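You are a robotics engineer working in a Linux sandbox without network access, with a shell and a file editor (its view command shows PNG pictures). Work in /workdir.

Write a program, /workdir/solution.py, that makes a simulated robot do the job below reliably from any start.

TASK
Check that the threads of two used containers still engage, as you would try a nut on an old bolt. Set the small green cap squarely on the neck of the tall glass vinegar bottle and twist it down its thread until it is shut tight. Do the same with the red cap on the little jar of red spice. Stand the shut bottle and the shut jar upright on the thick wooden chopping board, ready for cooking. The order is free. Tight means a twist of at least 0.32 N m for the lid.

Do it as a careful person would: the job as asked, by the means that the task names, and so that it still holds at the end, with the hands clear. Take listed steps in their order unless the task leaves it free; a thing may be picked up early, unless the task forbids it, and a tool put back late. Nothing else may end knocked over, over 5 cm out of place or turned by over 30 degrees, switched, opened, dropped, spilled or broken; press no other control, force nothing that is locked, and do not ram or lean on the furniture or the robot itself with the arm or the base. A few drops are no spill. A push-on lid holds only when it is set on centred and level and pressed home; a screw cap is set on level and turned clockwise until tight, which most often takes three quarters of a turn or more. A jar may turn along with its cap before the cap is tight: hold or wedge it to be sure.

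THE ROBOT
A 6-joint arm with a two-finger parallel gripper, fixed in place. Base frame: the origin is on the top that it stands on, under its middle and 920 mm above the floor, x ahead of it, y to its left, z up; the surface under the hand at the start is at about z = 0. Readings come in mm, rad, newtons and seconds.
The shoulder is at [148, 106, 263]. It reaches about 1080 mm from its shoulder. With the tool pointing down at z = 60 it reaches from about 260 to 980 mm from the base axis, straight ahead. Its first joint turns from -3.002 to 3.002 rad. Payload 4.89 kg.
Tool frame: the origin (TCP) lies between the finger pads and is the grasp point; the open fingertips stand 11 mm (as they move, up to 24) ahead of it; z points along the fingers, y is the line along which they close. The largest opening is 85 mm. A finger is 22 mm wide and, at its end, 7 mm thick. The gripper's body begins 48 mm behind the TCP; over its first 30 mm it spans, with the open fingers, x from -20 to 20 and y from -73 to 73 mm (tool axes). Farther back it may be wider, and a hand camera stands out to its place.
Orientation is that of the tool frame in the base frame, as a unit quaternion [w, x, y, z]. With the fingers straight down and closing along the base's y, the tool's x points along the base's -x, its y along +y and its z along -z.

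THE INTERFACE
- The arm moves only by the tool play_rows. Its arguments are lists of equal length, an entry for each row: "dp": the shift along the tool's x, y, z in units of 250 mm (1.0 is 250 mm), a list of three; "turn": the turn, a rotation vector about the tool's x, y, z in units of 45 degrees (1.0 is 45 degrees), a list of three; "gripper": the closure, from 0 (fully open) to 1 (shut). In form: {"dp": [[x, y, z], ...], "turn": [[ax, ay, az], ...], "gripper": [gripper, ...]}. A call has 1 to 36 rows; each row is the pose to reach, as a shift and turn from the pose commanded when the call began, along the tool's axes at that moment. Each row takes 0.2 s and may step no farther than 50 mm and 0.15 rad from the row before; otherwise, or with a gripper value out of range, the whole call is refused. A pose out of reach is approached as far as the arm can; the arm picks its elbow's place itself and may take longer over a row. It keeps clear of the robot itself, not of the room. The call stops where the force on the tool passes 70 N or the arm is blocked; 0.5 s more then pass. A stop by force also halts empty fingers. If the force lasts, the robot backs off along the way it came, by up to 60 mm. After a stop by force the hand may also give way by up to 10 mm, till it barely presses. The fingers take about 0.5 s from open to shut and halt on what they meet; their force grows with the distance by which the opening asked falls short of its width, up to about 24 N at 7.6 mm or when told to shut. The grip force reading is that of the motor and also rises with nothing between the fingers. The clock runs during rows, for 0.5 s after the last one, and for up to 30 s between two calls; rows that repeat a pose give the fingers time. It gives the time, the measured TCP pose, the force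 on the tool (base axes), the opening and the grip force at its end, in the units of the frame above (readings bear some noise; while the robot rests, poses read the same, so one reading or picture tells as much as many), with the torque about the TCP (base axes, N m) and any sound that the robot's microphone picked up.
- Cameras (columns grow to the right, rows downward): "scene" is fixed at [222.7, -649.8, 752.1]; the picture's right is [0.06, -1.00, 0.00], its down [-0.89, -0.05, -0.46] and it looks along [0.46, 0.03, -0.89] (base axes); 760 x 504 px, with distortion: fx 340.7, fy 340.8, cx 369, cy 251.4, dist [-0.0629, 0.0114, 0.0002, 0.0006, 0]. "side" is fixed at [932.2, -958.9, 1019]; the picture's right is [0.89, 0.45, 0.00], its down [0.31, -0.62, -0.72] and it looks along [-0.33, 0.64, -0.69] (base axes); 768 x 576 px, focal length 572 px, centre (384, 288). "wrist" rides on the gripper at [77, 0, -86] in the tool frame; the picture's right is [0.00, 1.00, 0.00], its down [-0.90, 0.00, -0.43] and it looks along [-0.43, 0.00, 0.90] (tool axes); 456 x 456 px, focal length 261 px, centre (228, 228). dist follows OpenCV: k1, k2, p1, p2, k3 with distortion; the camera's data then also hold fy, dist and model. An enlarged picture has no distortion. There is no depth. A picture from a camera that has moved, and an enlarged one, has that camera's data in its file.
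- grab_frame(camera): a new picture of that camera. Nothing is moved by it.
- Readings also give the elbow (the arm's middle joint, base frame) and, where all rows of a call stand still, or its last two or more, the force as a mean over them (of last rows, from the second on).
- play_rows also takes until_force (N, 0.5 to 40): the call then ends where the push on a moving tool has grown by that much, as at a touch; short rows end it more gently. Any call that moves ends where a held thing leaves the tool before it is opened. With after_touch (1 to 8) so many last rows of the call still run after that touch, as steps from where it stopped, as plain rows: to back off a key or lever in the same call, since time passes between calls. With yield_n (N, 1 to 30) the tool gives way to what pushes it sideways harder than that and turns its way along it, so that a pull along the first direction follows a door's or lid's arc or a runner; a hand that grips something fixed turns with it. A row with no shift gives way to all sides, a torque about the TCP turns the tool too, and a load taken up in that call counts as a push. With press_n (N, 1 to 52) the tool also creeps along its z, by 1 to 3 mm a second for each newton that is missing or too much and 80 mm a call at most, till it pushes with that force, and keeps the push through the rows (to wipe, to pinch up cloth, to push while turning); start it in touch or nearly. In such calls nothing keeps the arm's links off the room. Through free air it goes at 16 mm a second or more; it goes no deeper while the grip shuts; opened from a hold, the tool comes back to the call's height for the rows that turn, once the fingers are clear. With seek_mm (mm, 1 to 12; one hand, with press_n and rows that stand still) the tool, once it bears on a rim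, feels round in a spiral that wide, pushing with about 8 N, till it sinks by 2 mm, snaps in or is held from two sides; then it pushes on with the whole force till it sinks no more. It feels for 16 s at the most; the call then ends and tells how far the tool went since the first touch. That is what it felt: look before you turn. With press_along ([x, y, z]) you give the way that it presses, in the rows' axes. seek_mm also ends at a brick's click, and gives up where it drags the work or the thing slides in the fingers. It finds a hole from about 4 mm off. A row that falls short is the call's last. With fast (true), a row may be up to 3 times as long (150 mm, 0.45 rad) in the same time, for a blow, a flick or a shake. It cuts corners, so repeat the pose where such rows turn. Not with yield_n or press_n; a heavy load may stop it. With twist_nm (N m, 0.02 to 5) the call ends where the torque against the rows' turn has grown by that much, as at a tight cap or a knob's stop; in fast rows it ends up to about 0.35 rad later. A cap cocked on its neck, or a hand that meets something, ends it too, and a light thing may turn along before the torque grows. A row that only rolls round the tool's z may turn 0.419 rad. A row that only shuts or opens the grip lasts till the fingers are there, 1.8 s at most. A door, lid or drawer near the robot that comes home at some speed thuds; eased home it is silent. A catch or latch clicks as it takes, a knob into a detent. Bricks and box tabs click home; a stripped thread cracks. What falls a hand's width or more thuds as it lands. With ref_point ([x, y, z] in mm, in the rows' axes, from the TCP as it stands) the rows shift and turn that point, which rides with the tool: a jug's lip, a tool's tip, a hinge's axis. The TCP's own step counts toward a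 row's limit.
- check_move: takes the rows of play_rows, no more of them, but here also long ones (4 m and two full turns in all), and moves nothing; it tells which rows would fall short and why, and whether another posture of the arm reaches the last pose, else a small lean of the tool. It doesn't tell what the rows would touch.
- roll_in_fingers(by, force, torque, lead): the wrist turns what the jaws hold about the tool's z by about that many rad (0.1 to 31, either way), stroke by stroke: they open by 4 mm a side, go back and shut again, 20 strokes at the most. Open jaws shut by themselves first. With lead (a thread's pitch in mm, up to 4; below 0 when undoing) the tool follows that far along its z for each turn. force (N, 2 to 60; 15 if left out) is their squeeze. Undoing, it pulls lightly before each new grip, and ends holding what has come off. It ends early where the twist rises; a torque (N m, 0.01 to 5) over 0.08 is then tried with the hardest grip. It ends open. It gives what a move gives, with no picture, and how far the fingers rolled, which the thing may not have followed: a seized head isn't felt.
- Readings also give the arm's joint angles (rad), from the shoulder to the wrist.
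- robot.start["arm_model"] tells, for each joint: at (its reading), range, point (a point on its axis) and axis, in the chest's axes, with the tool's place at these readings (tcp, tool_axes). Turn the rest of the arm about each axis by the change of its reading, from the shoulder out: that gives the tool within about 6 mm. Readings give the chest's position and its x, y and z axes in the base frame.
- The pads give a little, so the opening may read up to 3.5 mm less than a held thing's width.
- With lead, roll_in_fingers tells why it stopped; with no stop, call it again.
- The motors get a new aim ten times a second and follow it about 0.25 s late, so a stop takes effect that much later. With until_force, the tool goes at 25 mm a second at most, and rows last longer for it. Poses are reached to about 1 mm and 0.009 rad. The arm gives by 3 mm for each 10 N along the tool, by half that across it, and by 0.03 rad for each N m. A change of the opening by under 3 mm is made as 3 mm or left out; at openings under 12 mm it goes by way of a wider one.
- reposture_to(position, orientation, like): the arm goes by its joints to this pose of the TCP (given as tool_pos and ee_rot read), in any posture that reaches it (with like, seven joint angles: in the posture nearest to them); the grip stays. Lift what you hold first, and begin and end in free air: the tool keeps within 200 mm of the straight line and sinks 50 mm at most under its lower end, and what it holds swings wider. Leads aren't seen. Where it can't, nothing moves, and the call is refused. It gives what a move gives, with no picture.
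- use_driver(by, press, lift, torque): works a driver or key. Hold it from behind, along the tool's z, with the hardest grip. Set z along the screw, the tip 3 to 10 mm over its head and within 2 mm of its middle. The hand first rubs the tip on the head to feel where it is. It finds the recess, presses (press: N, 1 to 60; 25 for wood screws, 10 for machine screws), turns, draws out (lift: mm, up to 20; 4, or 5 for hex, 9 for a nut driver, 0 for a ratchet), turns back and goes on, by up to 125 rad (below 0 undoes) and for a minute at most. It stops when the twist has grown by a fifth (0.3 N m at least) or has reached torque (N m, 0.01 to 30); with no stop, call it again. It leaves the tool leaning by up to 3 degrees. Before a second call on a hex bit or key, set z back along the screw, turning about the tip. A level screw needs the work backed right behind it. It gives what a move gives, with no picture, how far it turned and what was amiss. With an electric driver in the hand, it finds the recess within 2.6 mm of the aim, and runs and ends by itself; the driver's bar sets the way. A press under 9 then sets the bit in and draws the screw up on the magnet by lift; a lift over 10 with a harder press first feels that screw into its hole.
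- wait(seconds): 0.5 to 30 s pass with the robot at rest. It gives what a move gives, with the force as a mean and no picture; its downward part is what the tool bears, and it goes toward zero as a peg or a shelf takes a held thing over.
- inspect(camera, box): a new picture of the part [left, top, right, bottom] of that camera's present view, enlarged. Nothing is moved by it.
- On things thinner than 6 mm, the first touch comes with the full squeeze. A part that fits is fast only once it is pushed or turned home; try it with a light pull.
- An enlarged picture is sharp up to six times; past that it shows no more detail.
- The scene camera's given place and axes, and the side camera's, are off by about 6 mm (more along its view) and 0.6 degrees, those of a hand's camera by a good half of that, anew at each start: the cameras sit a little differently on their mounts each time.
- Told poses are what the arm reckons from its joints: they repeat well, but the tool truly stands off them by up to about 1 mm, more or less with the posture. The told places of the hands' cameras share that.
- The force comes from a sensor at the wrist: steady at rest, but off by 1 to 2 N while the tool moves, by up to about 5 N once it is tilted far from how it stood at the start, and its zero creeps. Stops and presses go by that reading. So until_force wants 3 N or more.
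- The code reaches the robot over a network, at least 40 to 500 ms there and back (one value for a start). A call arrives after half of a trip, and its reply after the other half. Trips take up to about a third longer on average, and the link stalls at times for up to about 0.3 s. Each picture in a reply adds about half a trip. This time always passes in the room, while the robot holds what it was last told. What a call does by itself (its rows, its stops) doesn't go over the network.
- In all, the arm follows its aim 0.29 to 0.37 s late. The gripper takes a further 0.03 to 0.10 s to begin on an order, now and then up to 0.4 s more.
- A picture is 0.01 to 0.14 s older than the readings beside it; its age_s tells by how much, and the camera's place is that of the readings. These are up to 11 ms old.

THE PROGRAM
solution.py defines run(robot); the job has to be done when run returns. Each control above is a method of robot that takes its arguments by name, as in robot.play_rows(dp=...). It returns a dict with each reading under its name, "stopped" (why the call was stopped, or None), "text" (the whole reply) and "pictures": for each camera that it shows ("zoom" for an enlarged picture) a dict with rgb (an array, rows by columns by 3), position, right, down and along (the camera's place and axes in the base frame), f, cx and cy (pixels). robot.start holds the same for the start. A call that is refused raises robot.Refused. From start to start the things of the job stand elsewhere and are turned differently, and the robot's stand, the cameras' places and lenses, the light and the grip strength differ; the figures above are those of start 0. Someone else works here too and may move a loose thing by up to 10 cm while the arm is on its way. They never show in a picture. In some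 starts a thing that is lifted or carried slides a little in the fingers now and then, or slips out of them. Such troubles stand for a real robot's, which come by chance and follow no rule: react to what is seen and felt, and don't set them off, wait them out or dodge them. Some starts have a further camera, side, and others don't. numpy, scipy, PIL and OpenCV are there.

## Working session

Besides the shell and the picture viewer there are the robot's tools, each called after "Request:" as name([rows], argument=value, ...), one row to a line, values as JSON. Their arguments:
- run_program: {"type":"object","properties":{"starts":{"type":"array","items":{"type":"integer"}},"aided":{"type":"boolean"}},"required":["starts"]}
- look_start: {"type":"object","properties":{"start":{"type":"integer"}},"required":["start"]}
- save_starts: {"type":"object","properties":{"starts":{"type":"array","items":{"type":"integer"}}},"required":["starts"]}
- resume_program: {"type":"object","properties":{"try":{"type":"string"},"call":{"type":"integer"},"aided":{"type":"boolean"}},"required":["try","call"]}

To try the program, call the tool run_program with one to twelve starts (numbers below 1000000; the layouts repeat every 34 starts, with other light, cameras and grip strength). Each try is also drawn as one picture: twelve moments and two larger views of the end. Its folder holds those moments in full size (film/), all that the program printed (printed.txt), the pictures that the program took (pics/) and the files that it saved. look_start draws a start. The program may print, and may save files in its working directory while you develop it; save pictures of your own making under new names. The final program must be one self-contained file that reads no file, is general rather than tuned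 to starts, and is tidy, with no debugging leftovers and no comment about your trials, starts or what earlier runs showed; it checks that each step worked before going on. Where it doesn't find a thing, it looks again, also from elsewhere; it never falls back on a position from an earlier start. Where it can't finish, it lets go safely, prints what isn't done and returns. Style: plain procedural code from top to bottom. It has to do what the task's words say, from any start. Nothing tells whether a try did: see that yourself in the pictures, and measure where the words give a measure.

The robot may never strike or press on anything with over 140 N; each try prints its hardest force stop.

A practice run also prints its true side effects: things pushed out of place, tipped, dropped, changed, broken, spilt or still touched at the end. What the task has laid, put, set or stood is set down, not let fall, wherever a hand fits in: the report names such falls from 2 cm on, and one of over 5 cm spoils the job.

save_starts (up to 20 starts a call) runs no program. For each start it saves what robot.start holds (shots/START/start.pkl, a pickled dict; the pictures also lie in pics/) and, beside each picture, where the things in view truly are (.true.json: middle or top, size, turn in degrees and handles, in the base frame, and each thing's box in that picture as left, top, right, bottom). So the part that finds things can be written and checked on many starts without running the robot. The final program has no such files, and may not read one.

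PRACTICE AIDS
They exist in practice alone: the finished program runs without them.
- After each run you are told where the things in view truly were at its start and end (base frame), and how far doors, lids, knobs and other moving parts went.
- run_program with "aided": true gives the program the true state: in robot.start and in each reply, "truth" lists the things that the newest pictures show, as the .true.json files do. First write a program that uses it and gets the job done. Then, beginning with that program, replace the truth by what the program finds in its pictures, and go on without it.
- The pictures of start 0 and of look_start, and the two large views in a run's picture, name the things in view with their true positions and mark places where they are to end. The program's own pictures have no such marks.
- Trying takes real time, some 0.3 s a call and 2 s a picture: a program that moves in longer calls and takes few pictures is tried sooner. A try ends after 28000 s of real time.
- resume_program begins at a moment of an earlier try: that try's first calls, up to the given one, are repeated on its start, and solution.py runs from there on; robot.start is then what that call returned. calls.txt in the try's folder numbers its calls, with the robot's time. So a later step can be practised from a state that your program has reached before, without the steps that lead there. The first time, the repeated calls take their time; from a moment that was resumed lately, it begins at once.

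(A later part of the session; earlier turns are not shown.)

```bash
cd /workdir && sed -n 720,1200p main.py
```

```text
def take(thing, yaw):
    """Grip a thing from above."""
    top = thing.foot + thing.height
    if thing.height > CAP_HEIGHT:
        set_gap(FULL_GAP)
        thing.xy = hover_over(thing, top + 40, yaw)
        go(at(thing.xy, top + 14))
    else:
        set_gap(thing.width + 24)
        centre_on(thing, top + 48, yaw)
        go_exactly(at(thing.xy, top + 28))
    if not move(at(arm.p, thing.foot + thing.grip_z), step=5, until_force=6):
        raise Setback(f"the fingers met something beside the {thing.name}")
    close_on(thing)


def take_leaning(thing):
    """Grip a far thing with the hand leaning outward. A low view tells the bearing but not the
    range, so the thing is sighted from the left and from the right."""
    set_gap(FULL_GAP)
    confirm_place(thing)
    across, offsets = [], []
    for swing in (-0.3, 0.3):
        go(*leaning_pose(thing, 115, swing), hold=1)
        xy = sight(thing, 24)
        if xy is None:
            confirm_place(thing)
            raise Setback(f"the {thing.name} does not show from close by")
        across.append(measured()[1][:2, 1])
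        offsets.append(across[-1] @ xy)
    thing.xy = np.linalg.solve(across, offsets)
    go(*leaning_pose(thing, 70), hold=1)
    if sight(thing, 24) is None:
        confirm_place(thing)
        raise Setback(f"the {thing.name} does not show from close by")
    go(*leaning_pose(thing, 0), step=15)
    close_on(thing)


def held_xy():
    return (arm.p + orient(arm.yaw, arm.pitch)[:, 2] * 5)[:2] if arm.pitch > 0.1 else arm.p[:2]


def touch_down(depth, step=2):
    """Lower what is held until it stands, at most this far."""
    if not feel([0, 0, -depth], step=step):
        raise Setback(f"the {arm.held.name} found nothing to stand on")
    arm.held.xy = held_xy()


def release():
    thing, arm.held = arm.held, None
    set_gap(thing.width + 10)
    set_gap(FULL_GAP if thing.height > CAP_HEIGHT else thing.width + 22)


def hangs_free():
    """Whether the hand bears the weight of what it holds."""
    return arm.reply["ft_force"][2] - arm.idle_force[2] < 2.5 - getattr(arm.held, "weight", 0)


def carry(goal):
    """Carry what is held low over the table and stand it at the goal, still in the fingers.
    It goes in short legs, and higher if it slides down in the fingers and scrapes."""
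    thing = arm.held
    thing.xy = held_xy()
    table_z = arm.p[2]
    lift, way = route(thing, goal, table_z, arm.yaw, arm.pitch) or (0, None)
    if way is None:
        raise Setback(f"there is no clear way for the {thing.name}")
    go(arm.p + [0, 0, lift], step=5, hold=2)
    for corner in way:
        for stop in np.linspace(held_xy(), corner, int(np.linalg.norm(corner - held_xy()) / 50) + 2)[1:]:
            go(arm.p + at(stop - held_xy(), 0), step=17, hold=2)
            if not hangs_free():
                go(arm.p + [0, 0, 10], step=5, hold=2)
                if arm.p[2] > table_z + lift + 15:
                    raise Setback(f"the {thing.name} keeps sliding in the fingers")
    touch_down(arm.p[2] - table_z + 10)


def fetch(thing):
    """Move a thing to a free spot. Returns False if it cannot be taken or carried as things stand."""
    (_, yaw, pitch), free = grip_pose(thing)
    spot = spot_for(thing) if free > -5 else None
    if spot is None:
        return False
    take_leaning(thing) if pitch else take(thing, yaw)
    carry(spot)
    release()
    return True


def make_room(vessel):
    """See that a vessel and its cap are within reach of the upright hand and not crowded."""
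    needed = [vessel] if vessel.capped else [vessel, vessel.cap]
    for thing in needed + [room.bottle]:
        if thing.xy is None:
            raise Setback(f"the {thing.name} is not in sight")
    if vessel is room.jar:
        locate(room.bottle)
    for _ in range(4):
        awkward = [thing for thing in needed if is_far(thing) or elbow_room(thing) < 0]
        if not awkward:
            return
        neighbours = sorted(others(awkward[0]), key=lambda t: np.linalg.norm(t.xy - awkward[0].xy) - t.height / 2)
        if not any(fetch(thing) for thing in awkward[:1] + neighbours if thing.foot == 0):
            break
    raise Setback(f"there is no room to work on the {vessel.name}")


def pinch_pose(xy, z, yaw, pitch):
    return at(xy, z) - orient(yaw, pitch) @ PINCH, yaw, pitch


def turning_spot(cap):
    """A free spot and a yaw at which the hand has room there to lie over both ways, or None."""
    for swing in (0.0, 0.4, -0.4, 0.8, -0.8):
        for spot in free_spots(cap, 480 + 110 * min(swing, 0)):
            yaw = middle_yaw(spot) + swing
            beyond = spot + np.outer(np.arange(0, 160, 20), heading(yaw))
            if (np.linalg.norm(spot) < 700 and room.bare[cell_of(beyond)].min() > 25
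                    and all(clearance(*pinch_pose(spot, 9, yaw, pitch), gap=cap.width + 22, skip=[cap])[0] > 20
                            for pitch in (0.0, -0.5, *PINCH_PITCHES))):
                return spot, yaw
    return None


def turn_over(cap, spot, yaw):
    """Take a cap to a spot and turn it over there: by two quarters from its back, by one from its edge."""
    take(cap, best_yaw(cap)[0])
    cap.foot = 0.0
    travel(at(spot, cap.grip_z + 25), yaw)
    touch_down(35)
    release()
    for _ in range(2 if cap.axis is None else 1):
        z = CAP_HEIGHT / 2 if cap.axis is None else cap.radius
        go(arm.p + [0, 0, 20])
        go(*pinch_pose(spot, z + 20, yaw, PINCH_PITCHES[0]), hold=1)
        go(*pinch_pose(spot, z, yaw, PINCH_PITCHES[0]), step=5, hold=1)
        close_on(cap)
        go(arm.p + [0, 0, 25])
        go(*pinch_pose(spot, cap.radius + 10, yaw, PINCH_PITCHES[1]), hold=1)
        touch_down(cap.radius + 10)
        cap.xy, cap.axis = spot, yaw if cap.axis is None else None
        release()
    go(arm.p + [0, 0, 40])
    go(arm.p + [0, 0, 60], pitch=0.0)


def set_upright(cap):
    """Bring a fallen cap to lie with its opening down again."""
    for _ in range(5):
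        if cap.axis is None and not shows_hollow(cap):
            cap.fallen = False
            return
        place = turning_spot(cap)
        if place:
            turn_over(cap, *place)
        elif room.bottle.foot > 0 or not fetch(room.bottle):
            break
        examine(cap)
    raise Setback(f"the {cap.name} does not come upright")


# ---------------------------------------------------------------- the steps of the job

def run_down(vessel):
    """Press the held cap on and turn it. Returns whether it sank along the thread."""
    move(hold=3, press_n=vessel.screw_push)
    begin_z, begin_yaw = measured()[0][2], arm.yaw
    move(yaw=begin_yaw - 5.2, turn=0.15, press_n=vessel.screw_push)
    engaged = begin_z - measured()[0][2] > THREAD_DROP / 2
    if not engaged:
        move(yaw=begin_yaw, turn=0.15, press_n=vessel.screw_push)
    adopt_measured()
    return engaged


def find_neck(vessel, thread_z):
    """Lower the held cap onto the neck. If it stops high, as on the rim, try a little to each side.
    A cap that stops high because it hangs low in the fingers takes the glass along when lifted."""
    stops = []
    for radius, count in ((0.0, 1), (1.0, 7), (2.0, 9)):
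        for offset in radius * heading(4 * np.pi * np.arange(count) / count).T:
            go_exactly(at(vessel.xy + offset, stops[-1] + 6 if stops else thread_z + 24))
            caught = radius > 0 and arm.idle_force[2] - arm.reply["ft_force"][2] > 0.7 * vessel.weight
            if not feel([0, 0, -48]):
                raise Setback(f"the {arm.held.name} met no neck")
            stops.append(arm.p[2])
            if caught or stops[-1] < max(thread_z + 5, stops[0] - 5):
                return


def put_cap_on(vessel):
    """Set the cap on the neck and run it down the thread until the glass turns along."""
    cap = vessel.cap
    take(cap, best_yaw(cap)[0])
    go(arm.p + [0, 0, 20], step=10)
    thread_z = vessel.foot + vessel.height - CAP_HEIGHT + cap.grip_z + THREAD_DROP
    for _ in range(3):
        try:
            centre_on(vessel, vessel.foot + vessel.look_z, middle_yaw(vessel.xy) + ROLL)
        except Hitch:
            if is_far(vessel) or elbow_room(vessel) < 0:
                raise
            continue
        find_neck(vessel, thread_z)
        if arm.p[2] < thread_z - 2.5:   # the cap has slid up in the fingers: take it anew
            release()
            go(at(arm.p, thread_z))
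            close_on(cap)
        if run_down(vessel):
            vessel.capped, vessel.xy, cap.xy = True, arm.p[:2], None
            release()
            go(arm.p + [0, 0, 35])
            return
        go(arm.p + [0, 0, 40], step=10)
    raise Setback(f"the {cap.name} does not go onto the neck")


def wedge(jar):
    """Stand the jar against the front of the board."""
    along = lane(jar)
    take(jar, room.board.angle)
    carry(by_board(along, jar.radius + 18))
    go(arm.p + [0, 0, 2.5])
    if not feel(at(by_board(0, -34) - room.board.front, 0), force=3):
        raise Setback("the jar did not meet the board")
    touch_down(7)
    room.board.front = by_board(0, board_distance(jar.xy) - jar.radius)
    release()


def twist_with_palm(vessel, inward):
    """Press the palm on the cap, push the vessel inward and turn. Returns whether the twist was
    high again and again; a single high reading may be a corner of the glass catching."""
    cant, palm_z = PALM_CANT * at([inward[1], -inward[0]], 0), vessel.foot + vessel.height - PALM
    move(at(vessel.xy + PALM * PALM_CANT * inward, palm_z + 12), step=20, hold=2, cant=cant)
    idle_force, last_yaw = np.array(arm.reply["ft_force"]), arm.yaw - 3.0
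    idle_twist = np.mean([arm.robot.wait(seconds=0.5)["moment"][2] for _ in range(4)])
    if move(arm.p - [0, 0, 18], step=2, until_force=5, cant=cant) or arm.p[2] > palm_z + THREAD_DROP + 3:
        raise Setback(f"the cap of the {vessel.name} is not at the height of a screwed-on cap")

    twists, stops = [], 0
    for _ in range(70):
        force = np.array(arm.reply["ft_force"]) - idle_force
        bearing = force[2] > PALM_PUSH - 6
        sideways = inward * (WEDGE_PUSH + force[:2] @ inward) * bearing / 6 if vessel.wedged else force[:2] / 10
        shift = at(np.clip(sideways, -1, 1), -np.clip((PALM_PUSH - force[2]) / 3.2, -3, 6))
        if not move(arm.p + shift, arm.yaw - 0.08 * bearing, 0.0, turn=0.04, step=3, cant=cant):
            stops += 1
        elif bearing:
            twists.append(arm.reply["moment"][2] - idle_twist)
        high = np.flatnonzero(np.array(twists) > TIGHT)
        if len(high) >= 3 and high[-1] - high[0] >= (8 if vessel.wedged else 2):
            return True
        if stops > 4 or arm.yaw < last_yaw:
            break
    return False


def wants_twist(vessel):
    return not vessel.tight and vessel.twists < TWISTS


def tighten(vessel):
    if vessel.wedged:
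        wedge(vessel)
        go(arm.p + [0, 0, 12])
        roll(room.board.angle - np.pi / 2 + 1.3)
    else:
        set_gap(FULL_GAP)
        vessel.xy = hover_over(vessel, vessel.foot + vessel.height + 40, middle_yaw(vessel.xy) + 1.5)
    vessel.tight = twist_with_palm(vessel, -heading(room.board.angle + np.pi / 2) * vessel.wedged)
    vessel.twists += 1
    go(arm.p + [0, 0, 40], pitch=0.0, step=8)
    if wants_twist(vessel):
        raise Hitch(f"the cap of the {vessel.name} is not tight yet")


def stand_on_board(vessel):
    along = lane(vessel)
    take(vessel, room.board.angle - np.pi / 2)
    carry(by_board(along, vessel.radius + 12))
    table_z = arm.p[2]
    go(arm.p + [0, 0, BOARD_TOP + HOVER], step=14)
    if not move(at(by_board(along, -vessel.radius - 22), arm.p[2]), step=5, until_force=5):
        raise Setback(f"the {vessel.name} met something over the board")
    touch_down(HOVER + 12)
    if arm.p[2] < table_z + BOARD_TOP - 20:
        raise Setback(f"the {vessel.name} is not on the board")
    vessel.foot = BOARD_TOP
    release()


def feel_for_cap(vessel):
    """A cap that was lost over its vessel may have fallen onto the neck."""
    top_z = vessel.foot + vessel.height + FINGERTIP
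    set_gap(0)
    go(at(vessel.xy, top_z + 22), hold=1)
    if feel([0, 0, -23]) and arm.p[2] < top_z + THREAD_DROP + 3:
        vessel.capped, vessel.cap.xy = True, None


def let_go():
    """Free the hand: glass is stood down where it is, a cap is laid on a free spot."""
    thing = arm.held
    if thing and (arm.reply["finger_gap"] < thing.width - 8 or "left the tool" in arm.reply["text"]):
        arm.held, thing.fallen = None, thing.height == CAP_HEIGHT
        for vessel in (room.jar, room.bottle):
            if vessel.cap is thing and vessel.xy is not None and np.linalg.norm(vessel.xy - arm.p[:2]) < 12:
                rise()
                feel_for_cap(vessel)
        set_gap(FULL_GAP)
    elif thing and thing.height > CAP_HEIGHT:
        feel([0, 0, -BOARD_TOP - 3 * HOVER])
        release()
    elif thing:
        rise()
        if room.jar.xy is None or room.bottle.xy is None:
            survey()
        thing.xy, thing.foot = next(iter(free_spots(thing, 400)), thing.xy), 0.0
        travel(at(thing.xy, TRAVEL_Z - 60), best_yaw(thing)[0])
        touch_down(TRAVEL_Z - 70, step=5)
        release()
    rise()


def is_done(vessel):
    return not wants_twist(vessel) and vessel.xy is not None and vessel.foot == BOARD_TOP


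def finish(vessel):
    if not is_done(vessel):
        if vessel.cap.fallen and not vessel.capped:
            examine(vessel.cap)
        make_room(vessel)
        if not vessel.capped:
            if vessel.cap.fallen:
                set_upright(vessel.cap)
            put_cap_on(vessel)
        if wants_twist(vessel):
            tighten(vessel)
        stand_on_board(vessel)
    locate(vessel)
    if not is_done(vessel):
        raise Setback(f"the {vessel.name} does not stand on the board")


def run(robot):
    arm.robot, arm.reply, arm.held = robot, robot.start, None
    arm.closure, arm.surveys, arm.camera_place = 0.0, 0, np.array(CAMERA_PLACE)
    adopt_measured()
    describe_things()

    lost = True
    for vessel in (room.jar, room.bottle, room.jar):
        for _ in range(ATTEMPTS):
            try:
                if lost:
                    let_go()
                    survey()
                    study_board()
                    lost = False
                finish(vessel)
                break
            except (Setback, robot.Refused) as trouble:
                print(f"Trying again: {trouble}")
                lost = arm.held is not None or not isinstance(trouble, Hitch)
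    try:
        let_go()
    except (Setback, robot.Refused) as trouble:
        print(f"Could not clear the hand: {trouble}")
    for vessel in (room.jar, room.bottle):
        print(f"The {vessel.name} is {'shut tight' if vessel.tight else 'NOT known to be shut tight'}"
              f" and {'stands' if is_done(vessel) else 'does NOT stand'} on the board.")
```

```bash
cd /workdir && cat devtail.py; echo ------; cat exp5.py; echo -----; cat mk mke lg
```

```text
# ======== DEV
import functools, pickle, time
np.set_printoptions(precision=1, suppress=True, linewidth=220)
DEV = SimpleNamespace(T={}, log=open('log.txt','w'), pics=[], t0=time.time())
def L(*a): print('%4d' % (time.time() - DEV.t0), *a, file=DEV.log, flush=True)
def _upd(r):
    for t in r.get('truth', []):
        n = t['name']
        if n == 'lid': n = 'red cap' if max(t['size']) > 35 else 'green cap'
        DEV.T[n] = t
class _Abort(Exception): pass
DEV.limit = 900
class _Spy:
    def __init__(s, robot): s.r = robot; s.start = robot.start; s.Refused = robot.Refused; s.n = 0; _upd(robot.start)
    def __getattr__(s, k):
        f = getattr(s.r, k)
        def g(**kw):
            r = f(**kw); s.n += 1; _upd(r)
            if r.get('time_s', 0) > DEV.limit: L('DEV ABORT'); raise _Abort()
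            if r.get('stopped') and 'as much as was asked' not in r['stopped'] or 'sound' in r.get('text','').lower(): L('   !!', s.n, r['text'][:260].replace('\n',' | '))
            return r
        return g
def _state(v):
    j, l = DEV.T.get(v.name), DEV.T.get(getattr(v, 'cap', v).name)
    if not j or not l: return ''
    s = 'true %s t%d' % (j['centre'], j['tilt'])
    if l is not j: s += ' cap %s t%d turned %d' % (l['centre'], l['tilt'], (getattr(v, 'rel0', 0) - l['yaw'] + j['yaw']) % 360)
    return s
def _wrap(name, after):
    f = globals()[name]
    @functools.wraps(f)
    def g(*a, **k):
        try: r = f(*a, **k)
        except Setback as e:
            L(arm.robot.n, name, 'SETBACK', type(e).__name__, e); raise
        s = after(r, *a, **k)
        if s is not None: L(arm.robot.n, name, s)
        return r
    globals()[name] = g
def _err(t): return '%s %s%s' % (t.name[:5], t.xy, '' if t.xy is None or t.name not in DEV.T else ' e%s' % (t.xy - DEV.T[t.name]['centre'][:2]))
def _fit(r, picture, tint, outline, foot, xy, reach):
    if r[1] < 0.85: DEV.pics.append((picture, '', outline, foot, xy, reach, r, dict(DEV.T)))
    return 'reach %d share %.2f shift %s' % (reach, r[1], r[0] - xy) if r[1] < 0.85 else None
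def _likely(r, pictures, masks, z, kernel):
    if not any(p is pictures for p in DEV.surv): DEV.surv.append(pictures)
DEV.surv = []
_wrap('likely_places', _likely)
_wrap('survey', lambda r: ' | '.join(_err(t) + ' +%d' % len(t.guesses) for t in room.things))
_wrap('study_board', lambda r: '%s %.3f clutter %d true %s' % (room.board.front, room.board.angle, len(room.clutter), DEV.T.get('chopping board', {}).get('centre')))
_wrap('fit_outline', _fit)
_wrap('hover_over', lambda r, t, z, yaw: None)
_wrap('locate', lambda r, t, *a: None)
_wrap('centre_on', lambda r, t, z, yaw: '%s cam %s' % (_err(t), arm.camera_place[:2]))
_wrap('run_down', lambda r, v: '%s %s' % (r, _state(v)))
_wrap('hangs_free', lambda r: '%s p %s dF %s M %s %s' % (r, measured()[0], arm.reply['ft_force'] - arm.idle_force, arm.reply['moment'], _state(arm.held)[:32]))
_wrap('take_leaning', lambda r, t: _err(t))
_wrap('release', lambda r: ' '.join('%s %s t%d' % (n[:3], t['centre'], t['tilt']) for n, t in DEV.T.items() if n[:3] in ('red', 'gre', 'spi', 'vin') and np.linalg.norm(np.array(t['centre'][:2]) - arm.p[:2]) < 60))
_wrap('close_on', lambda r, t: '%s gap %.1f f %.1f p %s %s' % (t.name, arm.reply['finger_gap'], arm.reply['grip_force'], measured()[0], _state(t)))
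_wrap('feel', lambda r, *a, **k: '%s %s F %s' % (r, measured()[0], arm.reply['ft_force']))
_wrap('route', lambda r, *a: r and str(r))
for _n in ('put_cap_on', 'tighten', 'stand_on_board', 'fetch', 'wedge'): _wrap(_n, lambda r, v: _state(v) + ' t=%d' % arm.reply['time_s'])
def _mv(r, *a, **k):
    if 'press_n' in k and 'yaw' not in k:
        v = min((room.jar, room.bottle), key=lambda t: 1e9 if t.xy is None else np.linalg.norm(t.xy - arm.p[:2]))
        if v.name in DEV.T and v.cap.name in DEV.T: v.rel0 = DEV.T[v.cap.name]['yaw'] - DEV.T[v.name]['yaw']
    if k.get('turn') == 0.04 or 'press_n' in k:
        v = min((room.jar, room.bottle), key=lambda t: 1e9 if t.xy is None else np.linalg.norm(t.xy - arm.p[:2]))
        return '  %s yaw %.2f F %s Mz %.2f %s' % (measured()[0], arm.yaw, arm.reply['ft_force'], arm.reply['moment'][2], _state(v)[-19:])
_wrap('move', _mv)
_run = run
def run(robot):
    try: _run(_Spy(robot))
    except _Abort: print('DEV ABORT')
    finally: pickle.dump((DEV.pics[:40], DEV.surv[-3:], DEV.T), open('data.pkl', 'wb'))
def cheat(robot):
    robot = _Spy(robot)
    arm.robot, arm.reply, arm.held = robot, robot.start, None
    arm.closure, arm.surveys, arm.camera_place = 0.0, 0, np.array(CAMERA_PLACE)
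    adopt_measured(); describe_things(); DEV.limit = 1e9
    survey()
_wrap('examine', lambda r, c: '%s axis %s true %s' % (_err(c), c.axis, {k: DEV.T[c.name][k] for k in ('centre', 'tilt', 'yaw')}))
_wrap('patch_of', lambda r, c, reach: '%s true %s' % (r, DEV.T.get(c.name, {}).get('centre')))
_wrap('shows_hollow', lambda r, c: '%s tilt %d' % (r, DEV.T[c.name]['tilt']))
_wrap('turning_spot', lambda r, c: str(r))
------

FAULT = SimpleNamespace(done=False, when=None)
_move = move
def move(*a, **k):
    r = _move(*a, **k)
    if not FAULT.done and arm.held and FAULT.when and FAULT.when():
        FAULT.done = True
        L('FAULT drop', arm.held.name, arm.p)
        z = [[0, 0, 0]]
        arm.robot.play_rows(dp=[[0.03, 0.02, 0], [0.06, 0.04, 0]] if FAULT.kick else z * 2, turn=z * 2, gripper=[1 - (arm.held.width + 14) / 85] * 2)
        arm.robot.wait(seconds=1.0)
        arm.reply = arm.robot.play_rows(dp=z, turn=z, gripper=[1]); adopt_measured()
        arm.reply['text'] += ' left the tool'
        raise Setback(f"the {arm.held.name} slipped out of the fingers")
    return r

def near(t, d): return t.xy is not None and np.linalg.norm(arm.p[:2] - t.xy) < d
def shift_after(name, thing, d, cond=lambda *a: True):
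    f = globals()[name]; st = []
    def g(*a, **k):
        r = f(*a, **k)
        if not st and cond(*a):
            st.append(1); thing().xy = thing().xy + d; L('FAULT shift', thing().name, d)
        return r
    globals()[name] = g

_run2 = run
def run(robot):
    T = {t['name']: t for t in robot.start['truth']}
    x, y = T['spice jar']['centre'][:2]
    cases = {(573, -82): 'red_travel', (667, 4): 'red_over', (675, 52): 'green_travel', (425, -10): 'green_over', (515, 127): 'bottle_lean',
             (636, -157): 'jar_high', (824, -2): 'bottle_high', (693, -9): 'jar_board', (617, 103): 'red_over_kick', (844, 12): 'green_over_kick', (678, 54): 'shift1', (635, -75): 'shift2'}
    case = cases[min(cases, key=lambda k: abs(k[0] - x) + abs(k[1] - y))]; L('CASE', case)
    red = lambda: arm.held is room.things[0]; green = lambda: arm.held is room.things[1]
    FAULT.kick = 'kick' in case or 'travel' in case
    FAULT.when = {'red_travel': lambda: red() and arm.p[2] > 330, 'red_over': lambda: red() and near(room.jar, 5) and arm.p[2] < 180,
        'green_travel': lambda: green() and arm.p[2] > 330, 'green_over': lambda: green() and near(room.bottle, 5) and arm.p[2] < 300,
        'bottle_lean': lambda: arm.held is room.bottle and arm.pitch > .1 and arm.p[0] < 950, 'jar_high': lambda: arm.held is room.jar and arm.p[2] > 120,
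        'bottle_high': lambda: arm.held is room.bottle and arm.p[2] > 278, 'jar_board': lambda: arm.held is room.jar and arm.p[2] > 120 and board_distance(arm.p[:2]) < 0}.get(case.replace('_kick', ''))
    if case == 'shift1':
        shift_after('study_board', lambda: room.things[0], np.array([70., 60]))
        shift_after('confirm_place', lambda: room.jar, np.array([-60., 60]), lambda t, *a: t is room.jar)
        shift_after('stand_on_board', lambda: room.things[1], np.array([-80., 50]))
    if case == 'shift2':
        shift_after('confirm_place', lambda: room.things[0], np.array([-60., 60]), lambda t, *a: t is room.things[0])
        shift_after('locate', lambda: room.bottle, np.array([40., -80]), lambda t, *a: t is room.bottle)
        shift_after('put_cap_on', lambda: room.bottle, np.array([-70., 50]), lambda v: v is room.bottle)
    _run2(robot)
-----
#!/bin/bash
cd /workdir; cat main.py devtail.py > solution.py; python -c "import solution"
#!/bin/bash
cd /workdir; cat main.py devtail.py $1 > solution.py; python -c "import solution"
#!/bin/bash
# lg START [grep pattern] : log of the newest run of that start
d=$(ls -d /workdir/runs/*_start$1 | tail -1); grep -E "${2:-.}" $d/log.txt | sed -E 's/array//g; s/\.0\b//g; s/ +/ /g; s/\[ /[/g' | cut -c1-${3:-200}
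```

```bash
cd /workdir && ./lg 6 . 190 | head -90
```

```text
 0 CASE jar_high
 45 15 survey red c [531. -93.] +1 | green [777. -96.] +1 | spice [633. -150.] e[-3. 7.] +0 | vineg [1056. -42.] e[-2. 2.] +2
 56 17 study_board [426. -244.2] -0.004 clutter 161 true [422, -460, 20]
 98 30 centre_on red c [530.4 -100.6] e[0.4 -0.6] cam [76.4 -1.6]
 116 37 close_on red cap gap 39.2 f 34.8 p [530.4 -100.3 24.9] true [530, -100, 9] t0
 135 41 fit_outline reach 30 share 0.82 shift [4.5 -6. ]
 155 48 centre_on spice [635.7 -156.7] e[-0.3 0.3] cam [77.1 -1.9]
 170 53 feel True [636.4 -156.8 123.8] F [0.3, 0, -0.1]
 183 58 feel True [637.5 -156.9 124.1] F [-0.1, -0.2, 0.4]
 196 63 feel True [635.6 -155.7 124.3] F [0.2, 0.3, 0.7]
 210 68 feel True [635.6 -157.1 123.8] F [-0.8, 0.2, 0.2]
 225 73 feel True [636. -157.1 112.8] F [-0.4, -0.1, 0.6]
 229 74 move [636.3 -157.2 112.7] yaw 2.42 F [-3.5, -0.6, 14.6] Mz 0.02 , 97] t0 turned 0
 249 76 move [636.8 -158.2 110.1] yaw -2.78 F [-1.6, -0.2, 15.7] Mz 0.13 95] t0 turned 246
 249 76 run_down True true [636, -158, 50] t0 cap [636, -158, 95] t0 turned 246
 253 78 release spi [637, -158, 50] t0 red [637, -158, 95] t0
 256 80 put_cap_on true [637, -158, 50] t0 cap [637, -158, 95] t0 turned 246 t=127
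 275 90 close_on spice jar gap 42.1 f 34.5 p [636.5 -158.3 69.6] true [636, -158, 50] t0 cap [637, -158, 95] t0 turned 246
 275 90 route (15, [([456.1, -204.8])])
 284 92 hangs_free True p [592.2 -170.3 84.4] dF [-0.1 -0.2 -1.9] M [0.02, -0.02, -0.01] true [592, -170, 65] t0 ca
 289 93 hangs_free False p [547. -182.2 85. ] dF [1.2 0.6 2.3] M [0.01, -0.04, 0.02] true [558, -180, 51] t5 ca
 298 95 hangs_free True p [502.1 -194.2 94.6] dF [0. 0.1 -2.1] M [-0.02, 0.02, 0.01] true [513, -192, 61] t4 ca
 302 96 hangs_free True p [457. -205.8 93.7] dF [-0.1 -0.2 -1.7] M [0.03, -0.01, 0] true [468, -204, 60] t4 ca
 307 97 feel True [457. -205.6 84.9] F [-0.1, 0, 0.6]
 317 99 feel True [457.1 -226.6 87.3] F [-0.5, 1.4, -1.2]
 321 100 feel True [457.2 -226.4 85. ] F [-0.2, 0.5, 0.5]
 329 102 release spi [470, -222, 50] t0 red [470, -222, 95] t0
 329 102 wedge true [470, -222, 50] t0 cap [470, -222, 95] t0 turned 246 t=162
 366 111 move [457.3 -228.7 55.9] yaw -0.28 F [-1.8, 2.2, 15.1] Mz 0.03 95] t0 turned 246
 371 112 move [457.8 -228.9 55.4] yaw -0.28 F [-3.4, 3, 29] Mz 0.05 95] t0 turned 245
 375 113 move [458.3 -229.3 55.2] yaw -0.28 F [-6.8, 5, 45.8] Mz 0.06 95] t0 turned 245
 384 114 move [458.4 -229.4 55.1] yaw -0.36 F [-4.7, 9, 51.6] Mz 0.18 95] t0 turned 247
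 395 115 move [459. -229.8 55.2] yaw -0.44 F [-4.4, 9.9, 48.7] Mz 0.14 95] t1 turned 248
 402 116 move [459.2 -228.9 55. ] yaw -0.52 F [-3.4, 16.1, 52.5] Mz 0.40 95] t1 turned 251
 408 117 move [459.2 -228.4 55. ] yaw -0.60 F [-2.5, 17.6, 50.1] Mz 0.49 95] t1 turned 254
 415 118 move [459.8 -227.2 55.1] yaw -0.68 F [-3.3, 19.2, 52.5] Mz 0.55 94] t1 turned 256
 420 119 move [459.8 -226.3 55.1] yaw -0.76 F [-0.1, 19.8, 50.1] Mz 0.52 95] t1 turned 257
 428 120 move [460.6 -225.5 54.9] yaw -0.84 F [0.1, 22, 49.2] Mz 0.56 95] t1 turned 258
 436 121 move [461.1 -224.7 54.9] yaw -0.92 F [2.7, 20.3, 52.2] Mz 0.57 95] t1 turned 259
 444 122 move [461.2 -223.9 55. ] yaw -1.00 F [5, 19.4, 48.4] Mz 0.56 95] t1 turned 260
 452 123 move [461.9 -223.3 55.2] yaw -1.08 F [4.9, 20, 51.1] Mz 0.57 95] t1 turned 260
 461 124 move [462.2 -222.9 55.3] yaw -1.16 F [6.3, 20.3, 50.8] Mz 0.55 95] t1 turned 260
 468 125 move [462.4 -222.6 55.2] yaw -1.24 F [6.2, 19.3, 51] Mz 0.60 95] t2 turned 260
 478 126 tighten true [478, -222, 50] t0 cap [478, -222, 95] t0 turned 260 t=195
 491 131 fit_outline reach 16 share 0.61 shift [18.1 7.9]
 503 135 hover_over SETBACK Hitch the spice jar has been moved
 503 135 stand_on_board SETBACK Hitch the spice jar has been moved
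 553 146 close_on spice jar gap 41.8 f 34.8 p [478.5 -222.7 69.7] true [478, -222, 50] t0 cap [478, -222, 95] t0 turned 261
 553 146 route (15, [([456.1, -214.4])])
 560 148 hangs_free True p [455.8 -215.3 84.8] dF [0.2 0.1 -1.4] M [0, -0.05, 0.01] true [456, -214, 65] t0 ca
 564 149 feel True [455.5 -215.4 69.6] F [-0.8, -0.1, 0.1]
 568 FAULT drop spice jar [455.5 -215.4 124.6]
 581 153 stand_on_board SETBACK Setback the spice jar slipped out of the fingers
 655 172 survey red c None +1 | green [777. -99.] e[-3. 1.] +1 | spice [456. -213.] e[0. 1.] +0 | vineg [1056. -42.] e[-2. 2.] +2
 670 174 study_board [426. -245.1] -0.002 clutter 154 true [422, -460, 20]
 718 186 close_on spice jar gap 41.8 f 34.8 p [455.9 -214.5 70.6] true [456, -214, 50] t0 cap [456, -214, 95] t0 turned 260
 718 186 route (15, [([456.1, -211.7])])
 724 188 hangs_free True p [456.3 -212. 85.6] dF [-0.1 -0.6 -0.4] M [-0.06, 0, 0.01] true [457, -212, 50] t2 ca
 726 189 feel True [456.3 -211.6 85.6] F [-0.2, 0, 0.2]
 744 192 feel True [455.6 -288.9 125.8] F [-0.6, 0.4, 0.3]
 748 194 release spi [458, -289, 90] t0 red [458, -289, 135] t0
 748 194 stand_on_board true [458, -289, 90] t0 cap [458, -289, 135] t0 turned 260 t=304
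 757 197 route (15, [([850., 10.])])
 785 210 close_on vinegar bottle gap 25.6 f 34.5 p [1055.1 -45.1 217. ] true [1058, -44, 117] t0 cap [780, -100, 9] t0 turned 104
 785 210 take_leaning vineg [1058.6 -44.4] e[0.6 -0.4]
 785 210 route (15, [([850., 10.])])
 792 212 hangs_free True p [1013.7 -34.6 231.7] dF [0.2 0. -7.2] M [-0.02, -0.42, -0.12] true [1017, -34, 131] t0 c
 795 213 hangs_free True p [971.6 -23.2 231.7] dF [0.7 0.1 -7.3] M [-0.02, -0.39, -0.12] true [975, -23, 131] t0 ca
 799 214 hangs_free True p [930.2 -12. 232.1] dF [0.6 0.4 -7.3] M [-0.04, -0.41, -0.17] true [933, -11, 132] t0 ca
 803 215 hangs_free True p [888.5 -1.1 231.2] dF [0.9 -0.1 -6.8] M [0.04, -0.34, -0.1] true [891, -1, 131] t0 cap
 807 216 hangs_free True p [847. 9.5 231.8] dF [0.5 0.2 -7.6] M [-0.02, -0.41, -0.13] true [850, 10, 131] t0 cap
 813 217 feel True [847. 9.7 216.7] F [-2.6, 1, -6.4]
 821 219 release vin [850, 10, 117] t0
 821 219 fetch true [850, 10, 117] t0 cap [780, -100, 9] t0 turned 104 t=346
 887 232 centre_on green [780.2 -100.9] e[0.2 -0.9] cam [76.9 -3.1]
 913 239 close_on green cap gap 31.3 f 34.4 p [780.8 -100.5 25.2] true [780, -100, 9] t0
 963 250 centre_on vineg [850. 9.6] e[-0. -0.4] cam [77.5 -1.7]
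 987 255 feel True [850.2 9.6 246.7] F [-0.2, 1, 0.5]
 992 256 move [850.4 9.7 246.7] yaw 2.74 F [-0.8, 1, 3.8] Mz 0.00 231] t0 turned 0
1030 258 move [850.3 8.9 243.9] yaw -2.46 F [1.8, -0.8, 2.9] Mz 0.06 28] t0 turned 252
1030 258 run_down True true [850, 9, 117] t0 cap [850, 9, 228] t0 turned 252
1035 260 release vin [850, 9, 117] t0 gre [850, 9, 228] t0
1039 261 put_cap_on true [850, 9, 117] t0 cap [850, 9, 228] t0 turned 252 t=413
1094 274 move [850.1 7.5 188.6] yaw 1.34 F [0.1, 0.8, 10.4] Mz 0.00 28] t0 turned 252
1098 275 move [851.2 7.3 188.6] yaw 1.34 F [-3.5, 1.1, 21.5] Mz 0.00 28] t0 turned 252
1103 276 move [851.1 7.2 188.4] yaw 1.34 F [-3.8, 0.5, 32.2] Mz 0.03 28] t0 turned 252
1108 277 move [851.6 7.3 188.3] yaw 1.34 F [-5.1, 0.9, 40.7] Mz 0.02 28] t0 turned 252
1111 278 move [851.5 7.2 188.2] yaw 1.34 F [-5.5, 0.5, 45.9] Mz 0.03 28] t0 turned 252
1115 279 move [851.6 7.1 188.1] yaw 1.26 F [-6.5, 0.9, 50.6] Mz 0.18 28] t0 turned 255
1121 280 move [851.2 7.3 188.1] yaw 1.18 F [-1.7, 1.7, 49.6] Mz 0.22 28] t0 turned 259
```

```bash
cd /workdir && ls runs | tail -30; for s in 4 9 12 22 11; do echo == $s; ./lg $s 'hangs_free|release|close_on|feel' 170 | head -0; done; cat tl.py
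```

```text
025_start3
025_start32
025_start5
025_start7
025_start9
026_start12
026_start19
026_start20
026_start21
026_start23
026_start25
026_start26
026_start28
026_start29
026_start30
026_start4
026_start9
027_start0
028_start0
028_start1
028_start10
028_start13
028_start14
028_start17
028_start2
028_start3
028_start5
028_start6
028_start7
028_start8
== 4
== 9
== 12
== 22
== 11
import sys,re,glob
def show(run,maxn=9,tail=99):
    n=0; cur=None
    for l in open(f'runs/{run}/log.txt'):
        if ' wedge true' in l: cur=[]; j=re.search(r'true \[([-\d.]+), ([-\d.]+)',l); j=(float(j[1]),float(j[2]))
        elif cur is not None and ' move ' in l:
            m=re.search(r'\[ *([-\d.]+) +([-\d.]+) +([-\d.]+) *\] yaw ([-\d.]+) F \[([-\d.]+), ([-\d.]+), ([-\d.]+)\] Mz ([-\d.]+).*turned (\d+)',l)
            if m: cur.append([float(x) for x in m.groups()])
        elif cur is not None and ' tighten ' in l:
            c=cur[-tail:]
            print(run,'OK' if 'SETB' not in l else 'FAIL','n',len(cur),'off0 %.1f %.1f'%(cur[0][0]-j[0],cur[0][1]-j[1]),'offN %.1f %.1f'%(cur[-1][0]-j[0],cur[-1][1]-j[1]),'yaw %.2f'%cur[-1][3],'Fend',cur[-1][6],'| turned',int(cur[0][8]),int(cur[-1][8]),'| Mz',' '.join('%d'%(100*r[7]) for r in c[3:]))
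            cur=None; n+=1
            if n>=maxn: break
for r in sys.argv[1:]:
    for d in sorted(glob.glob('runs/'+r)): show(d[5:])
```

```bash
cd /workdir && cat > tl2.py <<'EOF'
import sys,re,glob,numpy as np
def show(run):
    cur=None
    for l in open(f'runs/{run}/log.txt'):
        if ' wedge true' in l: cur=[]; j=re.search(r'true \[([-\d.]+), ([-\d.]+)',l); j=np.array([float(j[1]),float(j[2])]); 
        elif ' feel True' in l:
            m=re.search(r'\[ *([-\d.]+) +([-\d.]+) +([-\d.]+) *\]',l); last=np.array([float(x) for x in m.groups()])
            if cur is None: w=last
        elif cur is not None and ' move ' in l:
            m=re.search(r'\[ *([-\d.]+) +([-\d.]+) +([-\d.]+) *\] yaw ([-\d.]+) F \[([-\d.]+), ([-\d.]+), ([-\d.]+)\] Mz ([-\d.]+).*turned (\d+)',l)
            if m: cur.append([float(x) for x in m.groups()])
        elif cur is not None and ' tighten ' in l:
            e=re.search(r'true \[([-\d.]+), ([-\d.]+)',l)
            if e and cur:
                e=np.array([float(e[1]),float(e[2])]); c=np.array(cur[-1]); r=e-c[:2]
                print(run,'wedge err',(j-w[:2]).round(1),'z',w[2],'| jar moved',e-j,'end off',r.round(1),'F',c[4:6],'Mz',c[7],'corr %.2f'%(c[7]-(r[0]*c[5]-r[1]*c[4])/1000),'turned',int(c[8]),'n',len(cur))
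            cur=None
for r in sys.argv[1:]:
    for d in sorted(glob.glob('runs/'+r)): show(d[5:])
EOF
python tl2.py '025_*' '026_*' '028_*'
```

```text
025_start1 wedge err [ 0.6 -0.9] z 70.6 | jar moved [10.  0.] end off [5.6 4.8] F [ 5.6 15.4] Mz 0.52 corr 0.46 turned 270 n 28
025_start2 wedge err [-0.6 -0.4] z 70.1 | jar moved [11.  2.] end off [5.  6.5] F [ 7.5 18.8] Mz 0.48 corr 0.43 turned 270 n 25
026_start12 wedge err [3.1 1. ] z 85.8 | jar moved [10. -2.] end off [7.8 1.2] F [ 8.  14.3] Mz 0.47 corr 0.37 turned 270 n 28
026_start19 wedge err [-0.5 -0.2] z 70.8 | jar moved [12.  0.] end off [6.5 5.1] F [ 6.9 15.1] Mz 0.54 corr 0.48 turned 269 n 29
026_start20 wedge err [0.8 0.2] z 69.9 | jar moved [12. -1.] end off [5.8 2.4] F [ 8.3 16.2] Mz 0.53 corr 0.46 turned 270 n 29
026_start21 wedge err [-0.9 -0.6] z 70.7 | jar moved [12.  0.] end off [5.6 4.3] F [ 7.6 17.2] Mz 0.46 corr 0.40 turned 271 n 32
026_start23 wedge err [ 0.4 -0.3] z 70.6 | jar moved [11. -1.] end off [6.8 3.7] F [ 6.4 14.9] Mz 0.48 corr 0.40 turned 271 n 33
026_start25 wedge err [ 0.3 -1.2] z 70.4 | jar moved [13. -2.] end off [7.9 2.9] F [ 7.5 17.1] Mz 0.52 corr 0.41 turned 271 n 34
026_start26 wedge err [-0.8 -0.3] z 70.5 | jar moved [13. -1.] end off [7.6 3.9] F [ 6.6 17.7] Mz 0.55 corr 0.44 turned 270 n 31
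026_start28 wedge err [ 1.9 -0.7] z 70.4 | jar moved [6. 1.] end off [3.5 2.6] F [10.5 14.4] Mz 0.57 corr 0.55 turned 269 n 20
026_start29 wedge err [-0.7 -0.4] z 82.9 | jar moved [13.  1.] end off [6.6 6.4] F [ 5.  15.4] Mz 0.51 corr 0.44 turned 271 n 30
026_start30 wedge err [1.3 0.8] z 70.7 | jar moved [11.  0.] end off [6.4 5.2] F [ 5.9 16.8] Mz 0.51 corr 0.43 turned 271 n 27
026_start4 wedge err [ 1.2 -0.5] z 70.8 | jar moved [9. 1.] end off [3.9 4.6] F [ 6.8 16.8] Mz 0.5 corr 0.47 turned 271 n 24
026_start9 wedge err [1.8 3.7] z 84.6 | jar moved [13.  0.] end off [10.1  4.9] F [ 6.3 16.8] Mz 0.59 corr 0.45 turned 269 n 24
028_start0 wedge err [-1.6  0.7] z 70.6 | jar moved [14. -2.] end off [8.9 5. ] F [ 4.8 16.5] Mz 0.49 corr 0.37 turned 270 n 35
028_start1 wedge err [0.9 0.3] z 69.6 | jar moved [ 9. -1.] end off [4.5 4. ] F [ 8.1 17.9] Mz 0.6 corr 0.55 turned 263 n 23
028_start13 wedge err [ 0.  -0.3] z 70.6 | jar moved [12. -2.] end off [6.9 1.8] F [ 7.  15.4] Mz 0.46 corr 0.37 turned 271 n 33
028_start14 wedge err [0.2 0.4] z 69.8 | jar moved [12. -3.] end off [7.4 2. ] F [ 2.5 20. ] Mz 0.56 corr 0.42 turned 271 n 36
028_start17 wedge err [-0.6  1.3] z 85.7 | jar moved [13. -1.] end off [7.9 4.7] F [ 6.2 17.8] Mz 0.55 corr 0.44 turned 271 n 31
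028_start2 wedge err [-0.3 -0.5] z 70.5 | jar moved [11.  1.] end off [5.4 5. ] F [ 8.2 15.8] Mz 0.49 corr 0.45 turned 270 n 26
028_start3 wedge err [1.3 0.1] z 69.7 | jar moved [8. 1.] end off [4.8 4.1] F [ 8.6 14.8] Mz 0.49 corr 0.45 turned 270 n 22
028_start5 wedge err [ 0.6 -0.8] z 70.1 | jar moved [11. -2.] end off [6.9 3.5] F [ 5.5 11.4] Mz 0.53 corr 0.47 turned 271 n 30
028_start6 wedge err [12.8  4.4] z 85.0 | jar moved [8. 0.] end off [15.6  0.6] F [ 6.2 19.3] Mz 0.6 corr 0.30 turned 260 n 15
028_start7 wedge err [ 1.2 -0.1] z 69.9 | jar moved [9. 0.] end off [4.2 3.9] F [ 9.5 14.9] Mz 0.46 corr 0.43 turned 270 n 26
028_start8 wedge err [-1.   0.2] z 70.0 | jar moved [12. -2.] end off [6.1 3.6] F [ 7.8 16.9] Mz 0.45 corr 0.37 turned 270 n 32
```

```bash
cd /workdir && ./lg 14 . 190 | grep -v ' move ' | sed -n 1,75p
```

```text
 0 CASE shift1
 46 15 survey red c [579. -99.] +1 | green [828. -99.] +0 | spice [672. 54.] e[-6. 0.] +0 | vineg [912. -72.] e[-7. -1.] +1
 59 17 study_board [474. -243.2] -0.006 clutter 168 true [472, -460, 20]
 59 FAULT shift red cap [70. 60.]
 77 22 fit_outline reach 30 share 0.05 shift [-15.2 21.6]
 83 24 centre_on SETBACK Hitch the red cap has been moved
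 83 24 put_cap_on SETBACK Hitch the red cap has been moved
 118 37 centre_on red c [580.3 -100.1] e[0.3 -0.1] cam [73.5 -0.1]
 129 42 close_on red cap gap 38.9 f 25.8 p [580. -100.3 24.9] true [580, -100, 9] t1
 143 FAULT shift spice jar [-60. 60.]
 148 48 fit_outline reach 30 share 0.07 shift [17.7 -29.7]
 154 50 hover_over SETBACK Hitch the spice jar has been moved
 154 50 centre_on SETBACK Hitch the spice jar has been moved
 160 52 fit_outline reach 30 share 0.80 shift [0.4 -0.2]
 181 59 centre_on spice [678.4 54.3] e[0.4 0.3] cam [74. -0.2]
 199 64 feel True [677.6 54.4 113.5] F [-0.4, -0.2, 0.3]
 223 67 run_down True true [679, 55, 50] t0 cap [679, 55, 95] t0 turned 247
 228 69 release spi [679, 55, 50] t0 red [679, 55, 95] t0
 231 71 put_cap_on true [679, 55, 50] t0 cap [679, 55, 95] t0 turned 246 t=118
 253 81 close_on spice jar gap 42.7 f 25.9 p [678.6 54.7 69.9] true [679, 55, 50] t0 cap [679, 55, 95] t0 turned 246
 253 81 route (15, [([494.2, -203.8])])
 261 83 hangs_free True p [652.1 18.3 85.3] dF [0.6 1. -1.1] M [-0.03, -0.09, 0.01] true [653, 18, 65] t0 cap 
 265 84 hangs_free True p [625.7 -19.3 85.4] dF [0.8 1. -1.7] M [-0.04, -0.1, 0] true [626, -19, 65] t0 cap
 269 85 hangs_free True p [599.3 -55.8 85.1] dF [1.1 1.3 -1.7] M [-0.08, -0.03, -0.01] true [600, -56, 65] t0 cap
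 274 86 hangs_free True p [573. -92.5 85.6] dF [0.8 0.7 -2. ] M [0, -0.07, 0] true [573, -92, 66] t0 cap
 277 87 hangs_free True p [546.6 -129.7 85.8] dF [0.5 1. -1.7] M [-0.05, -0.09, -0.01] true [547, -130, 66] t0 ca
 281 88 hangs_free True p [519.9 -166.8 85.6] dF [0.6 1.3 -2. ] M [-0.1, -0.11, -0.02] true [520, -167, 66] t0 ca
 285 89 hangs_free True p [493.8 -203.9 85.6] dF [0.9 0.7 -1.6] M [0, -0.07, 0] true [494, -204, 66] t0 ca
 292 90 feel True [493.9 -203.6 69.9] F [-0.9, 0.2, 0]
 300 92 feel True [493.8 -223.4 71.7] F [-0.5, 0.7, -0.9]
 304 93 feel True [493.8 -223.4 69.8] F [-0.3, 0.3, -0.1]
 312 95 release spi [494, -223, 50] t0 red [494, -223, 95] t0
 312 95 wedge true [494, -223, 50] t0 cap [494, -223, 95] t0 turned 246 t=160
 606 140 tighten true [506, -226, 50] t0 cap [506, -226, 95] t0 turned 270 t=225
 637 149 close_on spice jar gap 42 f 26.4 p [504.9 -223.8 69.7] true [505, -225, 50] t0 cap [505, -226, 95] t0 turned 270
 637 149 route (15, [([494.2, -211.4])])
 643 151 hangs_free True p [493.4 -210.9 85.2] dF [0.2 0.1 -2.3] M [-0.01, -0.12, -0.01] true [493, -213, 65] t0 ca
 647 152 feel True [493.5 -210.9 69.9] F [-0.4, 0.3, 0.2]
 663 155 feel True [494.6 -288.7 110. ] F [-0.8, 0.3, 0.3]
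 666 157 release spi [494, -290, 90] t0 red [494, -290, 135] t0
 666 157 stand_on_board true [494, -290, 90] t0 cap [494, -290, 135] t0 turned 270 t=256
 666 FAULT shift green cap [-80. 50.]
 674 160 route (15, [([850., -110.])])
 698 173 close_on vinegar bottle gap 25.9 f 25.6 p [915.3 -71. 217.2] true [919, -71, 117] t0 cap [830, -100, 9] t0 turned 243
 698 173 take_leaning vineg [919.1 -71. ] e[0.1 -0. ]
 698 173 route (15, [([850., -110.])])
 703 175 hangs_free True p [880.7 -90.8 231.4] dF [0.2 -0.3 -6.7] M [-0.12, -0.08, -0.13] true [884, -91, 131] t0 ca
 706 176 hangs_free True p [846.3 -110.3 231.7] dF [0.3 -0.5 -7.1] M [-0.12, -0.14, -0.12] true [850, -110, 131] t0 c
 709 177 feel True [846. -110.4 231.2] F [1.1, 1.9, -5.4]
 726 179 release gre [803, -109, 9] t0
 726 179 fetch true [993, -112, 33] t90 cap [803, -109, 9] t0 turned 274 t=290
 803 184 fit_outline reach 30 share 0.00 shift [12.4 21.8]
 820 186 centre_on SETBACK Hitch the green cap has been moved
 820 186 put_cap_on SETBACK Hitch the green cap has been moved
 820 186 fetch true [803, -109, 9] t0 t=303
 821 186 route (15, [([869.9, -80.4]), ([650., 10.])])
 874 190 fit_outline reach 30 share 0.37 shift [4.3 -25.6]
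 883 192 fit_outline reach 125 share 0.28 shift [111.1 7.5]
 908 195 fit_outline reach 125 share 0.37 shift [86.2 -25.6]
1019 211 survey red c None +1 | green [804. -108.] e[1. 1.] +1 | spice [495. -291.] e[1. -1.] +0 | vineg [870. -108.] e[-123. 4.] +1
1038 213 study_board [474. -249.6] 0.000 clutter 163 true [471, -463, 20]
1038 213 fetch true [803, -109, 9] t0 t=352
1040 213 route (15, [([880., -49.]), ([650., 10.])])
1067 216 fit_outline reach 30 share 0.35 shift [-7.6 -27.4]
1079 218 fit_outline reach 125 share 0.28 shift [98.8 7.5]
1113 221 fit_outline reach 125 share 0.39 shift [93.4 -26.6]
1140 224 fit_outline reach 30 share 0.30 shift [26. -24.4]
1151 226 fit_outline reach 125 share 0.37 shift [21.2 -0.1]
1178 229 fit_outline reach 125 share 0.35 shift [89.9 -24.2]
1178 229 locate SETBACK Setback the vinegar bottle is not in sight
1178 229 hover_over SETBACK Setback the vinegar bottle is not in sight
1178 229 fetch SETBACK Setback the vinegar bottle is not in sight
1274 244 survey red c None +1 | green [804. -108.] e[1. 1.] +1 | spice [495. -291.] e[1. -1.] +0 | vineg [879. -63.] e[-114. 49.] +1
1298 246 study_board [474. -249.4] -0.001 clutter 170 true [471, -463, 20]
1352 258 centre_on green [802.8 -109.3] e[-0.2 -0.3] cam [75. 0.]
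```

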